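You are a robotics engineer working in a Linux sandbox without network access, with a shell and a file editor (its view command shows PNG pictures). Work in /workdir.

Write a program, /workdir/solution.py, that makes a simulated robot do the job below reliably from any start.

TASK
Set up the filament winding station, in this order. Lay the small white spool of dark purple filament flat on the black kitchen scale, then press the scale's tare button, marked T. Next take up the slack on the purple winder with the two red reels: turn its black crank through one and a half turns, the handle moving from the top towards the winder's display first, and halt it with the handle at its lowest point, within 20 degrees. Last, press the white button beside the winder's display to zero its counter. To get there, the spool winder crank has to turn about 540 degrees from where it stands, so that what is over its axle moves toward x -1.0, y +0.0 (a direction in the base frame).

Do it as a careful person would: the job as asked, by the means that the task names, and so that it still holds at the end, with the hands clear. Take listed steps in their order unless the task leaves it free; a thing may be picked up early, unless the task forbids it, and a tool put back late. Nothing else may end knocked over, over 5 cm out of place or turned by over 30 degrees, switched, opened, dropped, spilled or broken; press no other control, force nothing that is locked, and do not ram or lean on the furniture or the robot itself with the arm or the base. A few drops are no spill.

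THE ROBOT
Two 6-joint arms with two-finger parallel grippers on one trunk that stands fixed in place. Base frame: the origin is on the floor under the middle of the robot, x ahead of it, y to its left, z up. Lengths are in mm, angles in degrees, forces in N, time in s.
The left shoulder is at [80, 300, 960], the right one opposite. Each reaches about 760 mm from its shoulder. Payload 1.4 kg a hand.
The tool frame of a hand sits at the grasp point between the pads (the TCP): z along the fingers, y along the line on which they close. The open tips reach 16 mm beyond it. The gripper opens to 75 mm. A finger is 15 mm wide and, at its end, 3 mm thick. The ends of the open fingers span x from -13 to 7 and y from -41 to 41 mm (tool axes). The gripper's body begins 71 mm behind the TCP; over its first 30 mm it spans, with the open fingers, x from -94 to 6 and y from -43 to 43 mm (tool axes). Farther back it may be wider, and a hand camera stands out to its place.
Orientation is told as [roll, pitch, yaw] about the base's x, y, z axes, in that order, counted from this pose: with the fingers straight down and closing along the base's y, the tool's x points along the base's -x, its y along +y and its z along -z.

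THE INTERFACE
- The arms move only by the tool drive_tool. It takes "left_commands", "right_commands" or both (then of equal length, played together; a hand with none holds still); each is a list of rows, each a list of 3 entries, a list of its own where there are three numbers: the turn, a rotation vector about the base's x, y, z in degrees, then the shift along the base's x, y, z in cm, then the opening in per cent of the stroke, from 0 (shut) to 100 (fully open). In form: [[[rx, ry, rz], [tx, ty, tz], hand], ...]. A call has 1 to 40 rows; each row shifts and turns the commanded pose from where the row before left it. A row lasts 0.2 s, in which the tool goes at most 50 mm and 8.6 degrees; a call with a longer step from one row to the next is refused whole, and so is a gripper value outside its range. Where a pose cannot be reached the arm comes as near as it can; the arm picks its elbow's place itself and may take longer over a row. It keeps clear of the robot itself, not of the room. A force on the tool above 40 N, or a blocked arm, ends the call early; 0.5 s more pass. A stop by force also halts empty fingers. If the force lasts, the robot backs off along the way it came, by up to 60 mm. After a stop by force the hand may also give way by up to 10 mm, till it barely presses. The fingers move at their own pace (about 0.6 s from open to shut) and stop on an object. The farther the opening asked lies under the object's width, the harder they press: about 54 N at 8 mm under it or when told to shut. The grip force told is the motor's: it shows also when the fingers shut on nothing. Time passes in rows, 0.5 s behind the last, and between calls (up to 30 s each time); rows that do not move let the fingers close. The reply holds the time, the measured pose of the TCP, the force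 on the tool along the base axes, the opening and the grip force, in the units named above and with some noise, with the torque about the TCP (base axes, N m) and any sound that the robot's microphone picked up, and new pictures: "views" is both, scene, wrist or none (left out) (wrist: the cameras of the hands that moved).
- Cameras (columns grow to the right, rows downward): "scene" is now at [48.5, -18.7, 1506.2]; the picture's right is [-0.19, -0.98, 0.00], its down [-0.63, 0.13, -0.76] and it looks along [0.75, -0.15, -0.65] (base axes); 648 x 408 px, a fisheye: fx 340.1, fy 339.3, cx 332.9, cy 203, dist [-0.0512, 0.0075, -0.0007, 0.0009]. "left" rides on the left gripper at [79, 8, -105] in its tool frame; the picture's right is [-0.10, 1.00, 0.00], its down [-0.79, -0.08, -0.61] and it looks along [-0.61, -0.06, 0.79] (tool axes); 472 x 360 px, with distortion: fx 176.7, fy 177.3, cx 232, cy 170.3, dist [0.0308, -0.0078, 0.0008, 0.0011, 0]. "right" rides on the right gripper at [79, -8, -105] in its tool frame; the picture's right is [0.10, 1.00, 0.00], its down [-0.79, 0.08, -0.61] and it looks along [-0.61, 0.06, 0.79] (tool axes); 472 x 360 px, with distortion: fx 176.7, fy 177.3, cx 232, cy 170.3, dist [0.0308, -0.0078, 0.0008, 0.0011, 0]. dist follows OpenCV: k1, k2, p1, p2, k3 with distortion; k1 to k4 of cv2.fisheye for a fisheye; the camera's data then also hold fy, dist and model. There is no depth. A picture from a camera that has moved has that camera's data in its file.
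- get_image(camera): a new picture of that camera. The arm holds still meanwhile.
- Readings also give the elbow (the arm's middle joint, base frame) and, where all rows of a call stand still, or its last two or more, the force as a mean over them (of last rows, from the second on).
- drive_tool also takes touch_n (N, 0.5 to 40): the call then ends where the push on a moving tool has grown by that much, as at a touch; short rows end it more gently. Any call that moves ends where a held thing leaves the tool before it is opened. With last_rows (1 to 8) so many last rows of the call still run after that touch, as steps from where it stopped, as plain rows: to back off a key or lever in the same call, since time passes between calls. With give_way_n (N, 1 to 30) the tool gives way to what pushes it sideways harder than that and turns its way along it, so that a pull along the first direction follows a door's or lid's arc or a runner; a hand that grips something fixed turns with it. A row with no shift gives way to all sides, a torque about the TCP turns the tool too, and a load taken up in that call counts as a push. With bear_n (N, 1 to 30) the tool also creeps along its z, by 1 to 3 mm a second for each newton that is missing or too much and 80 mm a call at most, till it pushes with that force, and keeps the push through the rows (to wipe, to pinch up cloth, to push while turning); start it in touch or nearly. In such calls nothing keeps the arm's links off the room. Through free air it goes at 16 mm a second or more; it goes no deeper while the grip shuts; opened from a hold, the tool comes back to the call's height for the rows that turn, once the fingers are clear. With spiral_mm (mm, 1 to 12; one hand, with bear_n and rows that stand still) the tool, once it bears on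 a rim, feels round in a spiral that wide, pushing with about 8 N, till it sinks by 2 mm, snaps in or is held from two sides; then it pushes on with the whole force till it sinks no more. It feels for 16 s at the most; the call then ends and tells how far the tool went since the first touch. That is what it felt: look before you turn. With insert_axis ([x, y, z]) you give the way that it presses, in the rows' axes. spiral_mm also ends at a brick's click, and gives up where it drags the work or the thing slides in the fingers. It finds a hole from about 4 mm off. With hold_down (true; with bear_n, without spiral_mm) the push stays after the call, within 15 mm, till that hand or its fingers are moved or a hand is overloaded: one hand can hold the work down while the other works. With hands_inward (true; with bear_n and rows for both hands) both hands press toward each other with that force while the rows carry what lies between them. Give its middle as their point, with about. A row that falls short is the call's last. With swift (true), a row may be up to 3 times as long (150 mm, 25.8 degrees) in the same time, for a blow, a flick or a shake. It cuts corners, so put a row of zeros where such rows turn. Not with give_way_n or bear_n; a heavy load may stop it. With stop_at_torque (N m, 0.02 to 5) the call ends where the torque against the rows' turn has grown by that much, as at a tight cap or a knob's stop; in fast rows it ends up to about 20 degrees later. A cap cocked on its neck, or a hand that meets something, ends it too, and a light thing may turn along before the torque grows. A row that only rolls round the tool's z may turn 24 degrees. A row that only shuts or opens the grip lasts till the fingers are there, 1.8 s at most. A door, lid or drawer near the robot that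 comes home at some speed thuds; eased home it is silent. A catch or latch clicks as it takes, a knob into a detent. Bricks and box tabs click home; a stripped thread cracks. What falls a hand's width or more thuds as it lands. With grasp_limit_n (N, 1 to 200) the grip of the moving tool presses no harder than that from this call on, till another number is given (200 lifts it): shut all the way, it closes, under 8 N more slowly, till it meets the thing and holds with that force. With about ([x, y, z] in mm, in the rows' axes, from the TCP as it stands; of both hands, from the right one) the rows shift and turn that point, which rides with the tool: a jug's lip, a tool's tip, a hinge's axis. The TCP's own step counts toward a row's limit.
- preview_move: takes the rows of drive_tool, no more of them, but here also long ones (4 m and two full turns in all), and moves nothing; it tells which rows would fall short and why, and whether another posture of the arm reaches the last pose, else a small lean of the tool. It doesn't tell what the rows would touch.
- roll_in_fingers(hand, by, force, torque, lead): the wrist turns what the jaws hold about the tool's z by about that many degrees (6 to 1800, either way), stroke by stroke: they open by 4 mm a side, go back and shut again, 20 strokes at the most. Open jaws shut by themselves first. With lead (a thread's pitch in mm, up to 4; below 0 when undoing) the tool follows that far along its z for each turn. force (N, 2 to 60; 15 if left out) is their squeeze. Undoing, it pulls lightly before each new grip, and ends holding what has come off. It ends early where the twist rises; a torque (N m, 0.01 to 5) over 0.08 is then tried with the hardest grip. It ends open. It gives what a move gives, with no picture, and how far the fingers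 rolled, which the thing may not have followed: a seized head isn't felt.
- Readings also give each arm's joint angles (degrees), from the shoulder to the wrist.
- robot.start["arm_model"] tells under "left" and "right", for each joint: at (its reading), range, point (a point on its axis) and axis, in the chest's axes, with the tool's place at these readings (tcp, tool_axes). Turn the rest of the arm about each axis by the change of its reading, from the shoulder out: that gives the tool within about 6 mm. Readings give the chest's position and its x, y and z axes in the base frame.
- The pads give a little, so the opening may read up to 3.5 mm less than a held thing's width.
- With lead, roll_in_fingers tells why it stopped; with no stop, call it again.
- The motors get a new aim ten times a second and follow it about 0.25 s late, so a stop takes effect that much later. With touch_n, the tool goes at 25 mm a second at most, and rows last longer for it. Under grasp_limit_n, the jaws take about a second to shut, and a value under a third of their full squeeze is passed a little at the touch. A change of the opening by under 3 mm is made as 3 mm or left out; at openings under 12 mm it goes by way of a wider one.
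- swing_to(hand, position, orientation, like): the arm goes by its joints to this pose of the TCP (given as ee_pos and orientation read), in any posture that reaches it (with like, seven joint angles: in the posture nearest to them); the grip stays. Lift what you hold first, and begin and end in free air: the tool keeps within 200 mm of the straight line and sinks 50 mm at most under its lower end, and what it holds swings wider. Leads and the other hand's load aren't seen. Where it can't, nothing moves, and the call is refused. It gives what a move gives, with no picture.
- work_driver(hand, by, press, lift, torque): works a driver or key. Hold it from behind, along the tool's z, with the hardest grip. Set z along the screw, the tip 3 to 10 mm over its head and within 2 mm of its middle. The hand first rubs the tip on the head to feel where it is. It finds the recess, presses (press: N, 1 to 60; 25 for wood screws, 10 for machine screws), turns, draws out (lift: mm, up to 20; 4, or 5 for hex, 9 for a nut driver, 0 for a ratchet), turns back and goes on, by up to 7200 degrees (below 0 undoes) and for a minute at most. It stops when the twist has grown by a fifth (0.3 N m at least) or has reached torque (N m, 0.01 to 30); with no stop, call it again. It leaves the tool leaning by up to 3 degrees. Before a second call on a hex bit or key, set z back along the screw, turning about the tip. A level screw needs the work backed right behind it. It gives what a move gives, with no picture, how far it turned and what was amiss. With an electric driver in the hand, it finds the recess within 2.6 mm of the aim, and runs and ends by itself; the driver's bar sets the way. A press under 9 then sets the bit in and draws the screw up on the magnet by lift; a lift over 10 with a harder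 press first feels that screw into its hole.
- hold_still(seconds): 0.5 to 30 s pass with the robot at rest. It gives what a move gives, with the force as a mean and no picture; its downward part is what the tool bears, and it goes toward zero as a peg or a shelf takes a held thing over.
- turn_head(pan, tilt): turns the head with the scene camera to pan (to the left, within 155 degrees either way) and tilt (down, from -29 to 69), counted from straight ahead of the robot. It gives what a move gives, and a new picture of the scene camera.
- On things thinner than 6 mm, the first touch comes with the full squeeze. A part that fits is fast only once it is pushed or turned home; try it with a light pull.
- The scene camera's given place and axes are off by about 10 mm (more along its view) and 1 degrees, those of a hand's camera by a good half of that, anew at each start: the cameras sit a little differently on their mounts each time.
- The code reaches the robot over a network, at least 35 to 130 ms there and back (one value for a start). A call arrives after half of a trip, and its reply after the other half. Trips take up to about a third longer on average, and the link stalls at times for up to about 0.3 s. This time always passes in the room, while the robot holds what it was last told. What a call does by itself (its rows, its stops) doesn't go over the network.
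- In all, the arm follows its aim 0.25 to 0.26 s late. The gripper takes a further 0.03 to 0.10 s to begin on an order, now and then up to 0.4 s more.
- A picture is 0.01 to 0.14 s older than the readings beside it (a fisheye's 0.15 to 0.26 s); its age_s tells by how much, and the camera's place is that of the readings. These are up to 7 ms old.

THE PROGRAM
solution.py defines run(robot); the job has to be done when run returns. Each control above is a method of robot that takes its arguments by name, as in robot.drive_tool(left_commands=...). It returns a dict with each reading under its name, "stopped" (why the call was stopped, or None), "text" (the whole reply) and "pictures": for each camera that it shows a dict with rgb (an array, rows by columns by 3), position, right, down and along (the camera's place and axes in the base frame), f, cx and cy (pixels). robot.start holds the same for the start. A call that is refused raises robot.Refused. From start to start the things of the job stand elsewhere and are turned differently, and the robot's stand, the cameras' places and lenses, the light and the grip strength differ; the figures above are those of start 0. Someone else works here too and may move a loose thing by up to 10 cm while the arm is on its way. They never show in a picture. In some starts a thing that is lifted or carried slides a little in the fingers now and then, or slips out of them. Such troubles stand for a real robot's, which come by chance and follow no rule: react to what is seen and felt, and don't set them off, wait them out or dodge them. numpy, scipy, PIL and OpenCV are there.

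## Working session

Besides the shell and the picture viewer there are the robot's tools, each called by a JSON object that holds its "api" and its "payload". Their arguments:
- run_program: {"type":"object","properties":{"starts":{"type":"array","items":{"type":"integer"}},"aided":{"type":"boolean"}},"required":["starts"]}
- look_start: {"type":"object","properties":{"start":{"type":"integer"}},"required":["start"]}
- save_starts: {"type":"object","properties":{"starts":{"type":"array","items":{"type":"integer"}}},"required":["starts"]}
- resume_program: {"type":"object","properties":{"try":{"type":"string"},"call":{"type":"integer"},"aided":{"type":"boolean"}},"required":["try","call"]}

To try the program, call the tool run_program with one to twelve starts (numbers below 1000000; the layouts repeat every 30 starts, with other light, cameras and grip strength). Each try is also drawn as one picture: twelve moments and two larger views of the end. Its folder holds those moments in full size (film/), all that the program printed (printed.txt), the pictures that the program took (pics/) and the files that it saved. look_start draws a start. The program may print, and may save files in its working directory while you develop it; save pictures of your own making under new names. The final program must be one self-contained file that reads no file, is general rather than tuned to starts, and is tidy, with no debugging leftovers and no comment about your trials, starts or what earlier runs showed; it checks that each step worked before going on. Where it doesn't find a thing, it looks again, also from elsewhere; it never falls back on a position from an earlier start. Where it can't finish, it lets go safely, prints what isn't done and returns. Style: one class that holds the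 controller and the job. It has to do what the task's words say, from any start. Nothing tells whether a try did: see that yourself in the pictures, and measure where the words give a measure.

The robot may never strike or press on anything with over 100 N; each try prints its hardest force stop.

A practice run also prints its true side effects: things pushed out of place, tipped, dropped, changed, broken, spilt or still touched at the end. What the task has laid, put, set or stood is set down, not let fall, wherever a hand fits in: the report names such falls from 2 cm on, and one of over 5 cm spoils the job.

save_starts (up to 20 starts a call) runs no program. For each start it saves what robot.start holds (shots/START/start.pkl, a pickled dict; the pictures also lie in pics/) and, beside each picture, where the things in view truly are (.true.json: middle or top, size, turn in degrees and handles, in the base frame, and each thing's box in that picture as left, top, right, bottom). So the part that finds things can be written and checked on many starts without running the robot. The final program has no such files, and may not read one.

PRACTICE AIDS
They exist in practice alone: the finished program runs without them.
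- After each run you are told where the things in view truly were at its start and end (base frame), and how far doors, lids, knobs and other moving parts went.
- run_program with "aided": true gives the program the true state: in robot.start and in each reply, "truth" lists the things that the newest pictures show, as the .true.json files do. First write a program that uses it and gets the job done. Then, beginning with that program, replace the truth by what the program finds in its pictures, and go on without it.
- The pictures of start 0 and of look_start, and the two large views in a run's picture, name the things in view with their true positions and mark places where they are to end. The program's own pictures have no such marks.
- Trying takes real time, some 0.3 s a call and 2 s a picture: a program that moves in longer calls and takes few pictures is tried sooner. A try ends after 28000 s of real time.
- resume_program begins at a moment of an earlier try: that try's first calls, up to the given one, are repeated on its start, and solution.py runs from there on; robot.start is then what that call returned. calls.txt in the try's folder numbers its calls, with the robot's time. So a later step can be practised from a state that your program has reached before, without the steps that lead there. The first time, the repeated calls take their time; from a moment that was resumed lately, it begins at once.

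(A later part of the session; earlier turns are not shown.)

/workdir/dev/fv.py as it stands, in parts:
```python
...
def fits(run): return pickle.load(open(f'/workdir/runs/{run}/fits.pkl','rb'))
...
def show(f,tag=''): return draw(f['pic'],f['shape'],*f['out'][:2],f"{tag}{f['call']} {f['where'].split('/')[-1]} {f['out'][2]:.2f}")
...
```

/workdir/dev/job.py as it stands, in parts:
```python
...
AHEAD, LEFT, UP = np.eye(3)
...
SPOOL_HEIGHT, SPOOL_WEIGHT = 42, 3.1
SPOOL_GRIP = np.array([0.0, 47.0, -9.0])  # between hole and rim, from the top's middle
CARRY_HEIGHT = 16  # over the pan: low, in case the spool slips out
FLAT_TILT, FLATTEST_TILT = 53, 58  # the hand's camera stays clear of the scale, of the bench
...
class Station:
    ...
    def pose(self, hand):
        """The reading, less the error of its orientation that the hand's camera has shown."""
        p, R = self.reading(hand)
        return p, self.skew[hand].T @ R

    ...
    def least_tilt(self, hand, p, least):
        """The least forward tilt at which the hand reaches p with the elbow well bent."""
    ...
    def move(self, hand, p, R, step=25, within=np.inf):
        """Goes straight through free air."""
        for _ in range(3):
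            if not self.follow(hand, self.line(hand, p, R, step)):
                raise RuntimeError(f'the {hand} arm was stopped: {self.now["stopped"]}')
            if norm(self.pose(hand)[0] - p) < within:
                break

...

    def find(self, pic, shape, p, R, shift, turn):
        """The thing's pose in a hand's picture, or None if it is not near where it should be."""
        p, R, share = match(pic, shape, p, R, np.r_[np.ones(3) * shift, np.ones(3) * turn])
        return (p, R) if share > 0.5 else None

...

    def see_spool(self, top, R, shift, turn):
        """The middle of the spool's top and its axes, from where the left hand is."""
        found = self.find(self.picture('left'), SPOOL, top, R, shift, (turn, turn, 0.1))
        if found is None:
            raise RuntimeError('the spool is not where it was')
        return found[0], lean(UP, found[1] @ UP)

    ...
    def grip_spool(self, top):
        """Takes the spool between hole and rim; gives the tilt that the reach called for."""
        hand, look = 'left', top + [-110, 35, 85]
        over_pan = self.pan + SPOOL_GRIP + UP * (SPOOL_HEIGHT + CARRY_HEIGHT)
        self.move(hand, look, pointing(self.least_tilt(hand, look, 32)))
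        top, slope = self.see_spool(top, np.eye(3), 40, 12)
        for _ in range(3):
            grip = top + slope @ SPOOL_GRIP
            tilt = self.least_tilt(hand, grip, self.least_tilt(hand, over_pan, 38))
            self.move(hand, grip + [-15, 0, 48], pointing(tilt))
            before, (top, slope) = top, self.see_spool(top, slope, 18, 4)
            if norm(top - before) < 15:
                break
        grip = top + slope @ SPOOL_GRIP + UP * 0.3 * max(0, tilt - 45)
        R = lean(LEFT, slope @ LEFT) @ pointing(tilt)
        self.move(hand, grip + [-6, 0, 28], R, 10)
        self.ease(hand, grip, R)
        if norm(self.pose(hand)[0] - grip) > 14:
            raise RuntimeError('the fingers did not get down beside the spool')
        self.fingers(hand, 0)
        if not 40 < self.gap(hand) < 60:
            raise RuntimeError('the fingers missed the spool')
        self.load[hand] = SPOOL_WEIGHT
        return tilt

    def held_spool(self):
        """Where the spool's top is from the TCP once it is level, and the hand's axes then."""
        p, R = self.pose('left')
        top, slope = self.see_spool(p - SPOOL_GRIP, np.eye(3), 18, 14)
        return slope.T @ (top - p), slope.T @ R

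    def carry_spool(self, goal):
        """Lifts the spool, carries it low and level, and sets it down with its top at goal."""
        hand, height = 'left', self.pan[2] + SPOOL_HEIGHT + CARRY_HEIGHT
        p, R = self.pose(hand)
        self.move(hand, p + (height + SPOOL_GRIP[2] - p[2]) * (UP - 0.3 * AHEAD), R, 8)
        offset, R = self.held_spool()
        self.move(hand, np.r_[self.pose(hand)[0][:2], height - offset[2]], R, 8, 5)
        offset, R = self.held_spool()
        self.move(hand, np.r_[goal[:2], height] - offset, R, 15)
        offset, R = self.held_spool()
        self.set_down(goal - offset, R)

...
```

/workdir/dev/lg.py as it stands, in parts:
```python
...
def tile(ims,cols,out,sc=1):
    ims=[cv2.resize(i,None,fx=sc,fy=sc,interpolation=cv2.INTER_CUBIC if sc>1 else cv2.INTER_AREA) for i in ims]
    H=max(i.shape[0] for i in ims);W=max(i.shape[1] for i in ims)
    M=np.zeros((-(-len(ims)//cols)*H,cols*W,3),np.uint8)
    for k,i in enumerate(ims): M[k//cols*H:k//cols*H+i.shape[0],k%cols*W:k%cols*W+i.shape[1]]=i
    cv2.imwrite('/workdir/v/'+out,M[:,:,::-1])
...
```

```bash
cd /workdir; for r in 36 31; do grep -v -E "tips|park|wind|zero" runs/012_start$r/debug.txt | sed 's/lay_spool\///; s/\([0-9]\)\. /\1 /g; s/  */ /g' | cut -c1-150 | sed -n 1,52p | grep -v "^.* tare" ; echo; done
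```

```text
 5 FIT SCALE survey q=0.94 [625.7 261.6 873.1] d [-24.3 261.6 -4.9] r [-0 0 0.5]
 6 FIT SPOOL survey q=0.88 [645.1 27.4 896.1] d [-4.9 27.4 -5.9] r [-0.4 0.9 -0 ]
 7 view_scale/move [490.1 224.9 975.6] err [-0.6 -1.7 -2.5] [ 0.4 0.1 -0.3] F [-2.1, 0.8, 0.0] gap 75.0 elbow 86.0
 8 FIT SCALE view_scale q=0.92 [633.1 250.4 860.6] d [ 7.3 -11.3 -12.5] r [ 1.4 4.7 -2.9]
 8 FIT SPOOL lay_spool q=0.41 [666.2 270.1 954 ] d [25.6 15.1 40.1] r [2.3 5.9 0 ]
 9 grip_spool/move [534.8 62.7 983.2] err [-0.3 0.3 2.1] [-0.1 0.3 0.1] F [-6.5, 4.5, -2.7] gap 75.0 elbow 46.6
 10 FIT SPOOL grip_spool q=0.70 [662.3 28.2 897.6] d [17.2 0.8 1.5] r [ 0.8 -0.9 0 ]
 11 grip_spool/move [649.7 77.9 938.9] err [2.3 2.6 1.6] [ 0.2 -0.2 0.2] F [3.9, -2.9, 1.6] gap 75.0 elbow 46.8
 12 FIT SPOOL grip_spool q=0.76 [666 25.7 892.4] d [ 3.7 -2.5 -5.2] r [ 0.3 -0.1 0 ]
 13 grip_spool/move [660.1 72.3 916.6] err [-0 -0.6 1.6] [-0.2 -0 -0.1] F [-14.4, 5.8, -1.8] gap 75.0 elbow 42.5
 14 grip_spool/ease [664.9 73 885.1] err [-1.2 0.1 -1.9] [ 0.3 -0.2 -0.2] F [-0.5, -0.5, 1.8] gap 75.0 elbow 46.1
 TRUTH part-used spool [658.0, 16.0, 881.0] -> [657.0, 20.0, 881.0] -122.0 0
 15 grip_spool [665.9 71.2 885.5] gap 50.2 53.2
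 TRUTH part-used spool [657.0, 20.0, 881.0] -> [650.0, 23.0, 902.0] -118.0 6
 16 carry_spool/move [653.2 72.5 912.5] err [-2.1 1.3 -8.3] [0.9 0.9 0 ] F [0.8, 0.1, -5.1] gap 46.6 elbow 45.6
 17 FIT SPOOL carry_spool/held_spool q=0.76 [654.1 26.9 914.6] d [ 0.9 1.4 -6.9] r [ 4.4 -6.5 0 ]
 TRUTH part-used spool [650.0, 23.0, 902.0] -> [644.0, 21.0, 925.0] -119.0 2
 18 carry_spool/move [646.7 75.1 925.7] err [-6.5 2.6 1.4] [ 0 -1.4 -0.5] F [14.3, -5.7, -1.2] gap 46.6 elbow 33.3
 TRUTH part-used spool [644.0, 21.0, 925.0] -> [639.0, 24.0, 912.0] -119.0 1
 19 carry_spool/move [646.5 76.1 920.4] err [-6.7 3.6 -3.9] [ 0.2 -0.7 -0.5] F [-4.9, 2.4, -3.5] gap 46.6 elbow 32.7
 20 carry_spool/move [647.2 75.5 918.9] err [-6 3 -5.4] [-0.2 -1 -0.4] F [-11.1, 4.9, -5.5] gap 46.6 elbow 33.8
 21 FIT SPOOL carry_spool/held_spool q=0.77 [647.8 30.2 925.1] d [ 0.6 1.7 -2.8] r [-0.3 -1.1 0 ]
 TRUTH part-used spool [640.0, 24.0, 911.0] -> [576.0, 37.0, 886.0] -118.0 4
 22 carry_spool/move [594.9 80.3 920.8] err [-0.3 -1.3 -3.1] [ 0 -0.7 0.3] F [-7.5, 3.6, -6.0] gap 46.6 elbow 65.5
 23 FIT SPOOL carry_spool/held_spool q=0.76 [593.3 35.7 922.9] d [-1.6 2.4 -6.9] r [0.3 0.1 0 ]
 TRUTH part-used spool [576.0, 37.0, 888.0] -> [594.0, 28.0, 895.0] -118.0 1
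 24 carry_spool/set_down/ease [597.6 81.6 901.7] err [0.1 0.8 2.1] [-0 0.3 0.2] F [-0.7, -1.3, -1.7] gap 46.6 elbow 67.7
 TRUTH part-used spool [594.0, 28.0, 895.0] -> [592.0, 28.0, 883.0] -119.0 2
 25 carry_spool/set_down [595.9 81.4 889.2] err [-1.6 0.6 -8.4] [ 0.3 1 -0.1] F [2.0, -1.6, 1.2] gap 46.6 elbow 68.8
 26 carry_spool/set_down/withdraw [597.6 79.5 891.4] gap 74.6 0.0
 27 carry_spool/set_down/withdraw/ease [571.9 79 958.3] err [ 3.5 -2.5 4.6] [-1.1 -0.2 0.4] F [7.3, -2.1, 0.9] gap 74.6 elbow 67.3
 28 view_scale/move [505.6 219.4 976.7] err [ 0 -0.6 -0.1] [-0.7 0.3 0.5] F [4.6, -1.6, -0.8] gap 74.6 elbow 72.4
 29 FIT SCALE view_scale q=0.96 [640.1 256 873.3] d [-0.4 0.9 1.4] r [-0.2 0.1 0 ]
 29 FIT SPOOL lay_spool q=0.31 [646.1 247 948.7] d [ 5.8 -9.4 33 ] r [-0.8 -6.1 0 ]
 30 grip_spool/move [488.8 68 989.9] err [ 2.9 -3.2 2.9] [-0.7 -0.6 -0.1] F [-8.3, 5.8, -5.0] gap 74.6 elbow 56.1
 31 FIT SPOOL grip_spool q=0.74 [596.6 40 899.2] d [ 0.7 3.8 -2.8] r [ 1.4 -0.7 -0 ]
 32 grip_spool/move [584 89.1 942.5] err [2.3 1.9 3.2] [-0.3 -0.5 0.2] F [1.1, 0.4, 0.6] gap 74.6 elbow 49.0
 33 FIT SPOOL grip_spool q=0.72 [597.1 36.7 895.1] d [ 0.5 -3.3 -4.1] r [-0.4 -0.2 -0 ]
 34 grip_spool/move [592.9 81.2 919.6] err [ 1.7 -2.6 4.6] [-0.4 -0.5 -0.1] F [-6.9, 2.8, -0.9] gap 74.6 elbow 47.2
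 35 grip_spool/ease [596.8 83.8 885.6] err [-0.4 -0 -1.4] [-0.1 -0.2 -0.1] F [-2.2, 1.3, 1.0] gap 74.6 elbow 52.7
 TRUTH part-used spool [593.0, 27.0, 881.0] -> [592.0, 30.0, 881.0] -118.0 0
 36 grip_spool [596.6 83.2 884.6] gap 48.0 52.4
 TRUTH part-used spool [592.0, 30.0, 881.0] -> [581.0, 35.0, 911.0] -117.0 4
 37 carry_spool/move [582.7 85.7 917.7] err [-2.5 2.5 -4.9] [0.9 0.8 0.1] F [-2.8, 2.0, -6.3] gap 46.6 elbow 50.8
 38 FIT SPOOL carry_spool/held_spool q=0.66 [582.1 40.2 926.4] d [-0.6 1.5 -0.3] r [ 2.6 -4.5 -0 ]
 TRUTH part-used spool [581.0, 35.0, 911.0] -> [585.0, 31.0, 934.0] -117.0 1
 39 carry_spool/move [582.6 87.2 927.9] err [-0.1 1.5 7 ] [ 0.1 -0.1 0 ] F [6.3, -4.3, 0.5] gap 46.6 elbow 34.4
 TRUTH part-used spool [585.0, 31.0, 934.0] -> [577.0, 35.0, 915.0] -117.0 2
 40 carry_spool/move [581.4 87.2 922 ] err [-1.3 1.5 1.1] [0.2 0.4 0.1] F [-3.7, 2.0, -4.8] gap 46.6 elbow 35.9
 41 FIT SPOOL carry_spool/held_spool q=0.66 [581.5 41.8 932.9] d [0.1 1.6 1.9] r [ 0.3 0.4 -0 ]
 TRUTH part-used spool [577.0, 35.0, 915.0] -> [638.0, 257.0, 917.0] -116.0 2
 42 carry_spool/move [642.8 303.5 923.8] err [2.5 1.8 3.2] [ 0.6 -2 -0 ] F [-0.2, -1.1, -1.8] gap 46.6 elbow 30.6

 5 FIT SCALE survey q=0.90 [657.4 206.2 882.4] d [ 7.4 206.2 4.4] r [ 0 -0 -0.9]
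 6 FIT SPOOL survey q=0.85 [688.1 -7.6 913 ] d [38.1 -7.6 11 ] r [ 0.7 -1.9 -0 ]
 7 view_scale/move [522.5 168.8 987.5] err [ 0.1 -2.4 0.1] [-0.1 -0.4 -0.3] F [-8.2, 2.4, -3.7] gap 75.0 elbow 68.1
 8 FIT SCALE view_scale q=0.96 [631.9 200.7 872 ] d [-25.5 -5.5 -10.4] r [-2.7 2.8 2.4]
 8 FIT SPOOL lay_spool q=0.27 [645.7 195.1 951.5] d [ 7.1 -6.1 30.5] r [-0.9 -6 0 ]
 9 grip_spool/move [ 579.2 25.5 1000.6] err [ 1.1 -1.9 2.6] [-0.4 -0.3 -0.2] F [-12.0, 9.7, -5.0] gap 75.0 elbow 46.1
 10 FIT SPOOL grip_spool q=0.72 [678.3 -8.8 901.8] d [ -9.9 -1.2 -11.2] r [-0.2 -0.4 -0 ]
 11 grip_spool/move [665.8 40.1 940.3] err [ 2.5 2 -0.3] [-0 -0.4 0.3] F [-8.6, 4.6, -0.9] gap 75.0 elbow 38.8
 12 FIT SPOOL grip_spool q=0.82 [679.1 -3.5 901.3] d [ 0.9 5.3 -0.5] r [-0 -0.4 0 ]
 13 grip_spool/move [673 43.3 926.8] err [-0.3 -0.1 2.8] [ 0.2 -0.1 -0 ] F [2.0, -0.9, 0.1] gap 75.0 elbow 37.9
 14 grip_spool/ease [676.3 43.7 894.2] err [-3 0.3 -1.8] [ 0.1 0.3 -0.2] F [-6.8, 2.2, 0.4] gap 75.0 elbow 41.9
 15 grip_spool [679.2 41.4 895.9] gap 51.1 55.1
 TRUTH part-used spool [675.0, -8.0, 881.0] -> [665.0, -2.0, 897.0] -143.0 3
 16 carry_spool/move [666.8 44.4 916.8] err [ -2.8 3 -11.2] [1 1.7 0.4] F [-2.1, 2.1, -6.4] gap 50.4 elbow 39.8
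 17 FIT SPOOL carry_spool/held_spool q=0.63 [666 0.1 920 ] d [-0.8 2.7 -5.8] r [ 2.2 -1.9 -0 ]
 TRUTH part-used spool [665.0, -2.0, 898.0] -> [659.0, -5.0, 916.0] -143.0 1
 18 carry_spool/move [662.3 45.4 933.2] err [-4.5 1 1.2] [ 0.7 0.2 -0.3] F [-1.7, 1.2, -4.4] gap 50.4 elbow 33.5
 19 FIT SPOOL carry_spool/held_spool q=0.58 [661.6 1.2 937.2] d [-0.7 2.8 -5 ] r [ 0.8 0.1 -0 ]
 TRUTH part-used spool [659.0, -5.0, 916.0] -> [606.0, 4.0, 910.0] -143.0 1
 20 carry_spool/move [607.7 50.9 927.9] err [-2.2 0.4 -4.4] [ 0.6 0.2 -0.2] F [9.1, -4.7, -1.3] gap 50.4 elbow 68.1
 21 FIT SPOOL carry_spool/held_spool q=0.58 [606.9 6.8 931.7] d [-0.8 2.9 -5.2] r [ 0.7 0.4 -0 ]
 TRUTH part-used spool [606.0, 4.0, 910.0] -> [606.0, 4.0, 882.0] -143.0 1
 22 carry_spool/set_down/ease [608.8 52.2 898.6] err [-1.2 1.7 0.9] [0.3 0.3 0.3] F [0.6, -1.4, 0.3] gap 50.4 elbow 72.4
 23 carry_spool/set_down [609.7 50.9 895.8] err [-0.3 0.4 0.1] [-0.2 0 -0 ] F [0.0, -0.8, 2.2] gap 50.4 elbow 73.3
 24 carry_spool/set_down/withdraw [609.6 50.8 895.4] gap 75.0 0.1
 25 carry_spool/set_down/withdraw/ease [577.5 51.4 951.8] err [ 0.4 -0.7 -1.8] [-0.7 0.1 0.1] F [7.4, -3.8, 0.5] gap 75.0 elbow 76.7
 26 view_scale/move [504 166.8 984.3] err [0.4 0.6 0.3] [-0.8 0.2 0.2] F [-0.4, 0.2, -2.3] gap 75.0 elbow 70.8
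 27 FIT SCALE view_scale q=0.93 [641 201.6 878.4] d [ 2.4 0.5 -0.6] r [-0.1 0.1 0.3]
 27 FIT SPOOL lay_spool q=0.31 [645.1 191.6 953.1] d [ 3.6 -9.5 32.3] r [-1.4 -4.2 0 ]
 28 grip_spool/move [497.9 40.3 988.8] err [-1.3 -1.1 1.8] [-0.3 -0 0 ] F [-0.6, 1.3, -0.2] gap 75.0 elbow 48.6
 29 FIT SPOOL grip_spool q=0.76 [608 5 902.8] d [-1.2 -1.4 0.8] r [ 0 -0 -0.]
 30 grip_spool/move [593 52.6 942.9] err [-0 0.6 1.1] [-0.3 -0.2 0 ] F [-11.0, 5.8, -3.7] gap 75.0 elbow 43.5
 31 FIT SPOOL grip_spool q=0.72 [609 7.8 902.2] d [ 0.9 2.8 -0.6] r [-0.2 -0.3 -0 ]
 32 grip_spool/move [606.4 53.4 923.8] err [ 3.4 -1.4 2.7] [-0.4 -0.5 -0.2] F [3.9, -3.5, 2.3] gap 75.0 elbow 42.4
 33 grip_spool/ease [607.7 55.5 890.6] err [-1.3 0.7 -2.5] [-0 0.1 0.2] F [4.3, -3.0, 1.3] gap 75.0 elbow 48.1
 34 grip_spool [608.6 53.6 890.1] gap 50.9 54.7
 TRUTH part-used spool [605.0, 4.0, 881.0] -> [593.0, 9.0, 910.0] -146.0 1
 35 carry_spool/move [595.6 55.8 921.5] err [-1.7 2.2 -6.2] [1 0.8 0.2] F [-5.6, 4.0, -6.4] gap 50.9 elbow 43.8
 36 FIT SPOOL carry_spool/held_spool q=0.81 [593.3 11.8 933.2] d [-2.3 3 2.7] r [ 0.9 -0.1 -0 ]
 TRUTH part-used spool [593.0, 9.0, 910.0] -> [590.0, 9.0, 909.0] -146.0 2
 37 carry_spool/move [593.9 58.3 920.5] err [-1.7 2.5 -3.9] [0.9 0.6 0.2] F [2.6, -0.9, -2.5] gap 50.9 elbow 43.8
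 38 FIT SPOOL carry_spool/held_spool q=0.81 [592.1 14.4 932.1] d [-1.8 3.1 2.6] r [ 0.9 0.6 -0 ]
 TRUTH part-used spool [590.0, 9.0, 909.0] -> [642.0, 198.0, 921.0] -145.0 1
 39 carry_spool/move [644.2 245.7 931.3] err [0.8 0.9 6.9] [ 0.2 -0.6 0.2] F [3.4, -0.8, -1.0] gap 50.9 elbow 51.3
 40 FIT SPOOL carry_spool/held_spool q=0.81 [642 201.8 943.1] d [-2.2 3.1 2.8] r [ 0.2 -0.7 -0 ]
 TRUTH part-used spool [642.0, 198.0, 921.0] -> [642.0, 198.0, 900.0] -146.0 1
 41 carry_spool/set_down/ease [643.6 245.4 910 ] err [0 0.4 1.2] [ 0 -0.4 -0.1] F [-6.4, -0.5, -3.0] gap 50.9 elbow 55.9
 42 carry_spool/set_down [645.3 243.9 908.3] err [ 1.7 -1.1 1.5] [-0.4 -0.3 -0.1] F [-4.7, 0.7, 0.0] gap 50.9 elbow 55.1
 43 carry_spool/set_down/withdraw [645 243.8 908.2] gap 74.9 0.0
 44 carry_spool/set_down/withdraw/ease [619.3 240.9 971.3] err [ 0.5 -3.1 -2.1] [-0.7 -0 0 ] F [1.0, 0.7, -3.2] gap 74.9 elbow 53.8
 45 view_scale/move [506.2 164.3 981.6] err [-0.3 -1.8 -2.1] [-0.3 0.3 -0 ] F [-0.3, 0.4, -1.4] gap 74.9 elbow 69.6
 46 FIT SCALE view_scale q=0.94 [641.2 199.8 878.2] d [-0.3 -1.3 -0.5] r [ 0.2 -0.1 -0.1]
```

View /workdir/runs/012_start31/film.png

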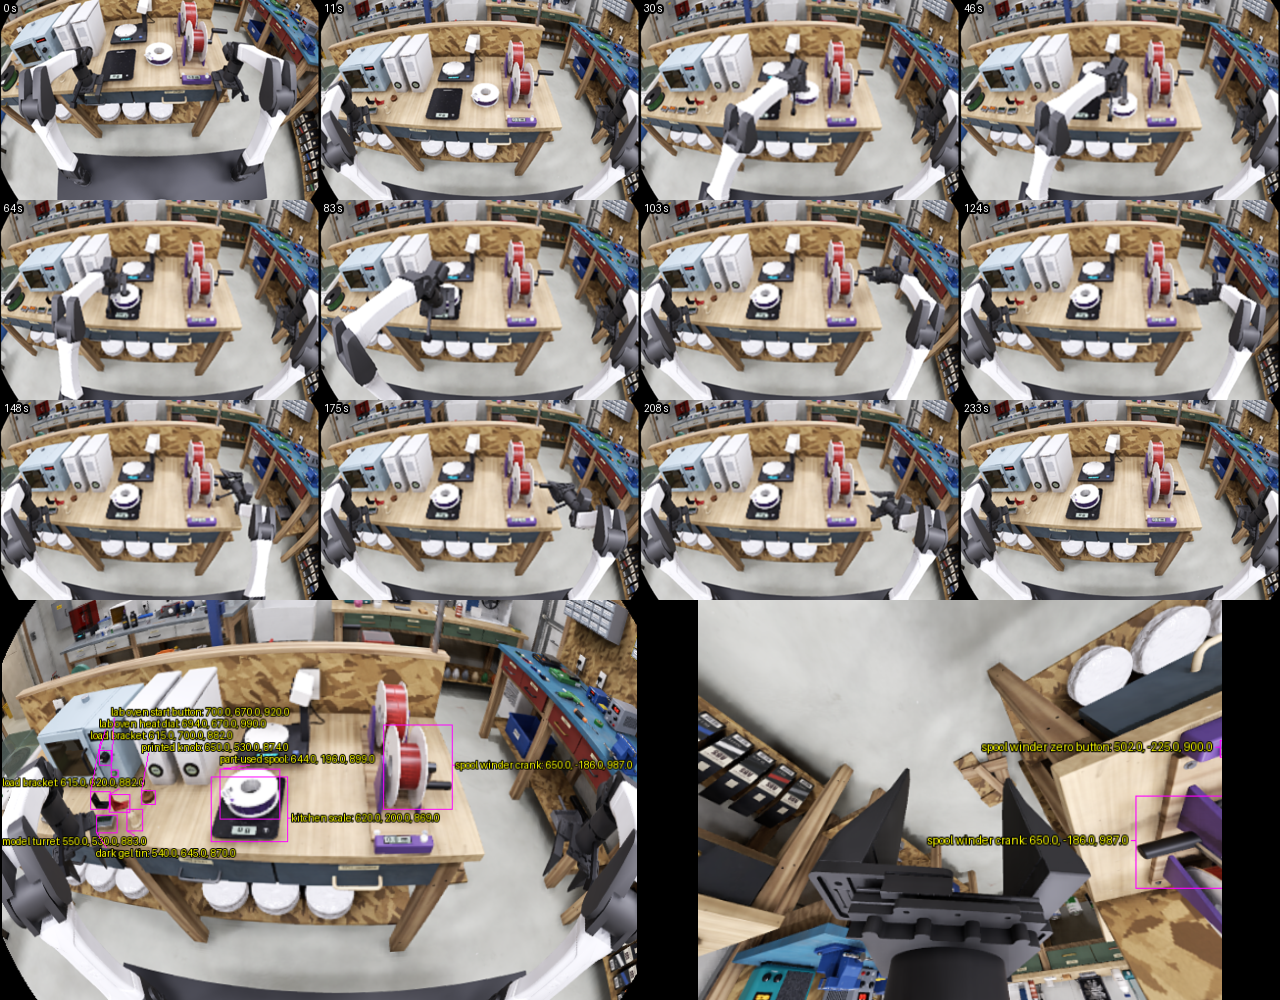

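```bash
cd /workdir; python - <<'E'
import sys; sys.path.insert(0,'dev')
from fv import *
ims=[]
for r,calls in (('012_start31',(12,17,19,36)),('012_start36',(12,17,33,38)),('012_start33',None)):
    F=fits(r)
    if calls is None: F=[f for f in F if f['name']=='SPOOL' and f['out'][2]>.45][:4]
    else: F=[f for f in F if f['call'] in calls]
    ims+=[show(f,r[-2:]+' ') for f in F]
tile(ims,4,'a.png')
E
```

```text
(no output)
```

View /workdir/v/a.png

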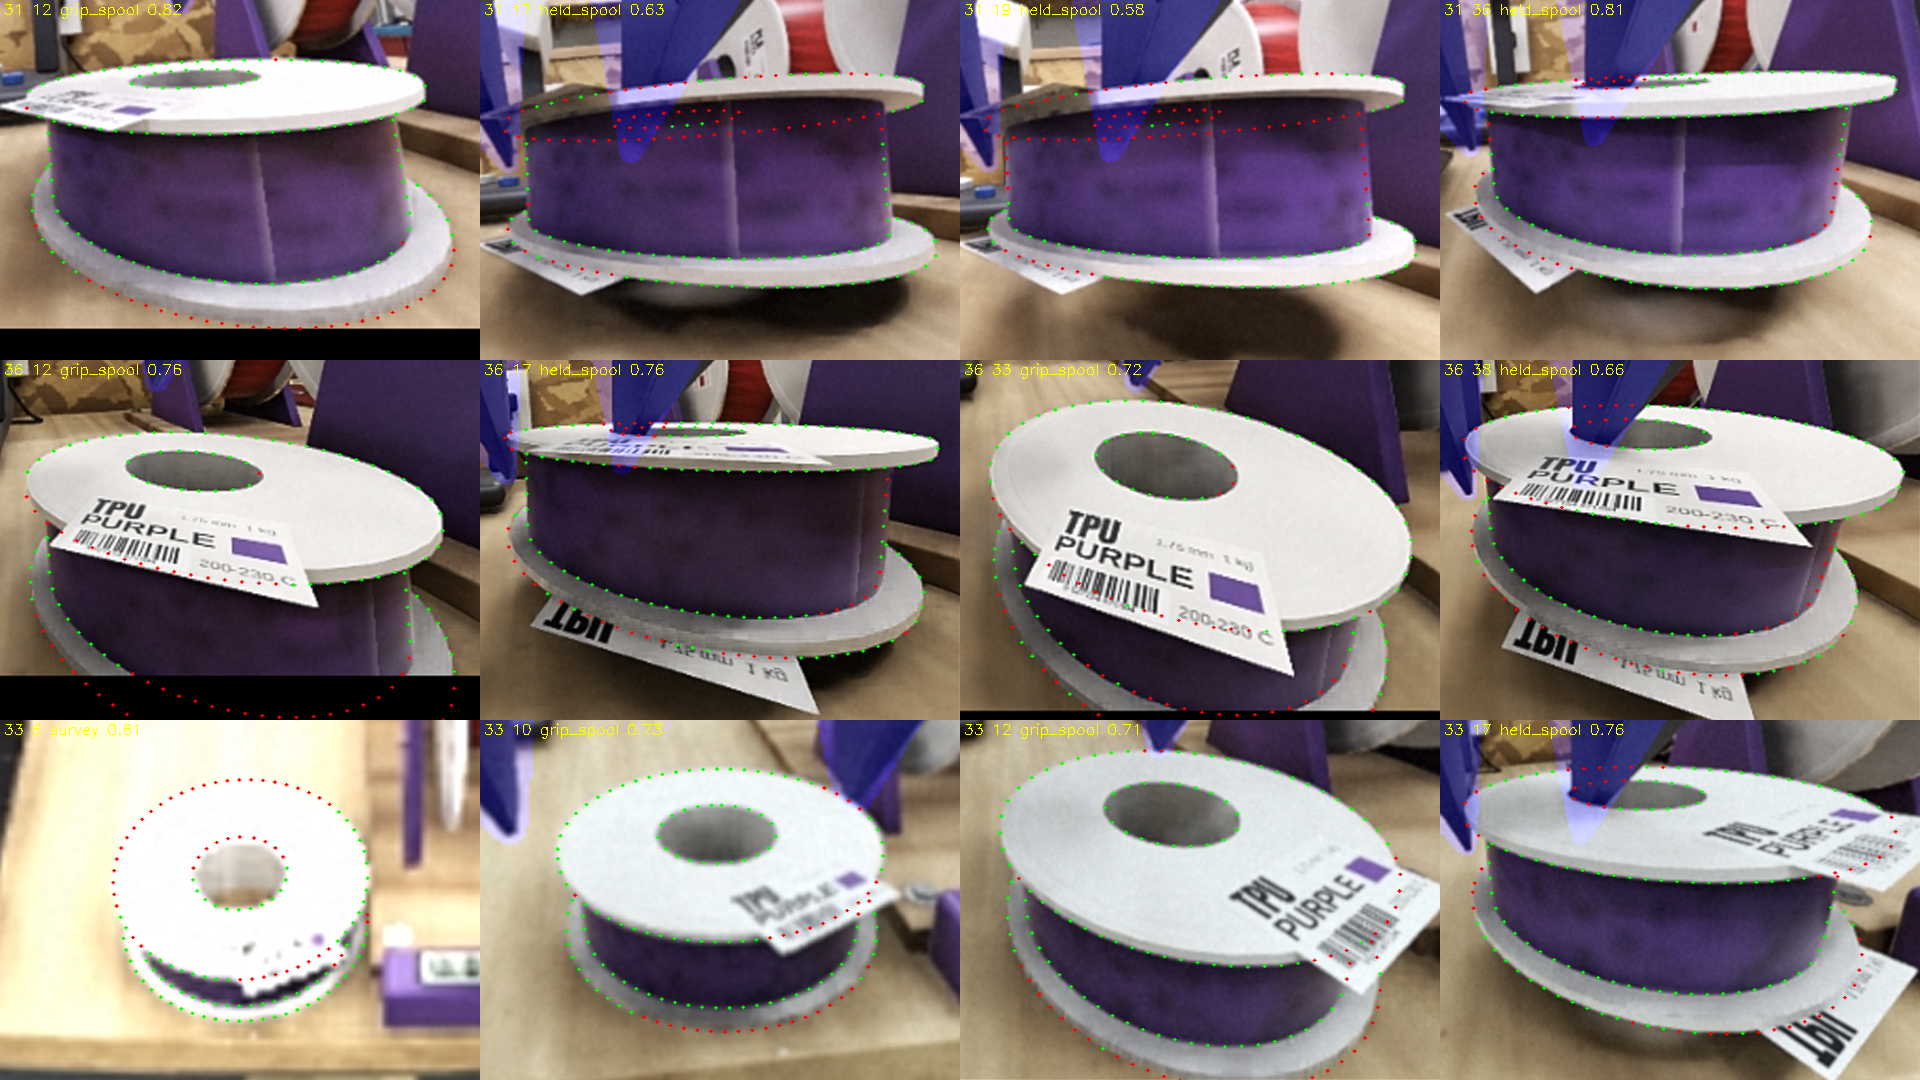

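```bash
cd /workdir; python - <<'E'
s=open('dev/job.py').read()
def rep(a,b):
    global s
    assert s.count(a)==1,a
    s=s.replace(a,b)
rep('''        over_pan = self.pan + SPOOL_GRIP + UP * (SPOOL_HEIGHT + CARRY_HEIGHT)
''','''        over_pan = self.pan + SPOOL_GRIP + UP * (SPOOL_HEIGHT + CARRY_HEIGHT)
        least = min(FLAT_TILT, 5 + self.least_tilt(hand, over_pan, 37))
''')
rep("self.least_tilt(hand, grip, self.least_tilt(hand, over_pan, 38))","self.least_tilt(hand, grip, least)")
rep("""        self.move(hand, np.r_[self.pose(hand)[0][:2], height - offset[2]], R, 8, 5)""",
"""        self.move(hand, np.r_[self.pose(hand)[0][:2], height - offset[2]] - 8 * AHEAD, R, 8, 6)""")
rep('''    def find(self, pic, shape, p, R, shift, turn):''','''    def find(self, pic, shape, p, R, shift, turn, least=0.47):''')
rep("return (p, R) if share > 0.5 else None","return (p, R) if share > least else None")
rep("def see_spool(self, top, R, shift, turn):","def see_spool(self, top, R, shift, turn, least=0.47):")
rep("top, R, shift, (turn, turn, 0.1))","top, R, shift, (turn, turn, 0.1), least)")
rep("np.eye(3), 18, 14)","np.eye(3), 18, 14, 0.38)")
open('dev/job.py','w').write(s)
E
```

```text
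(no output)
```

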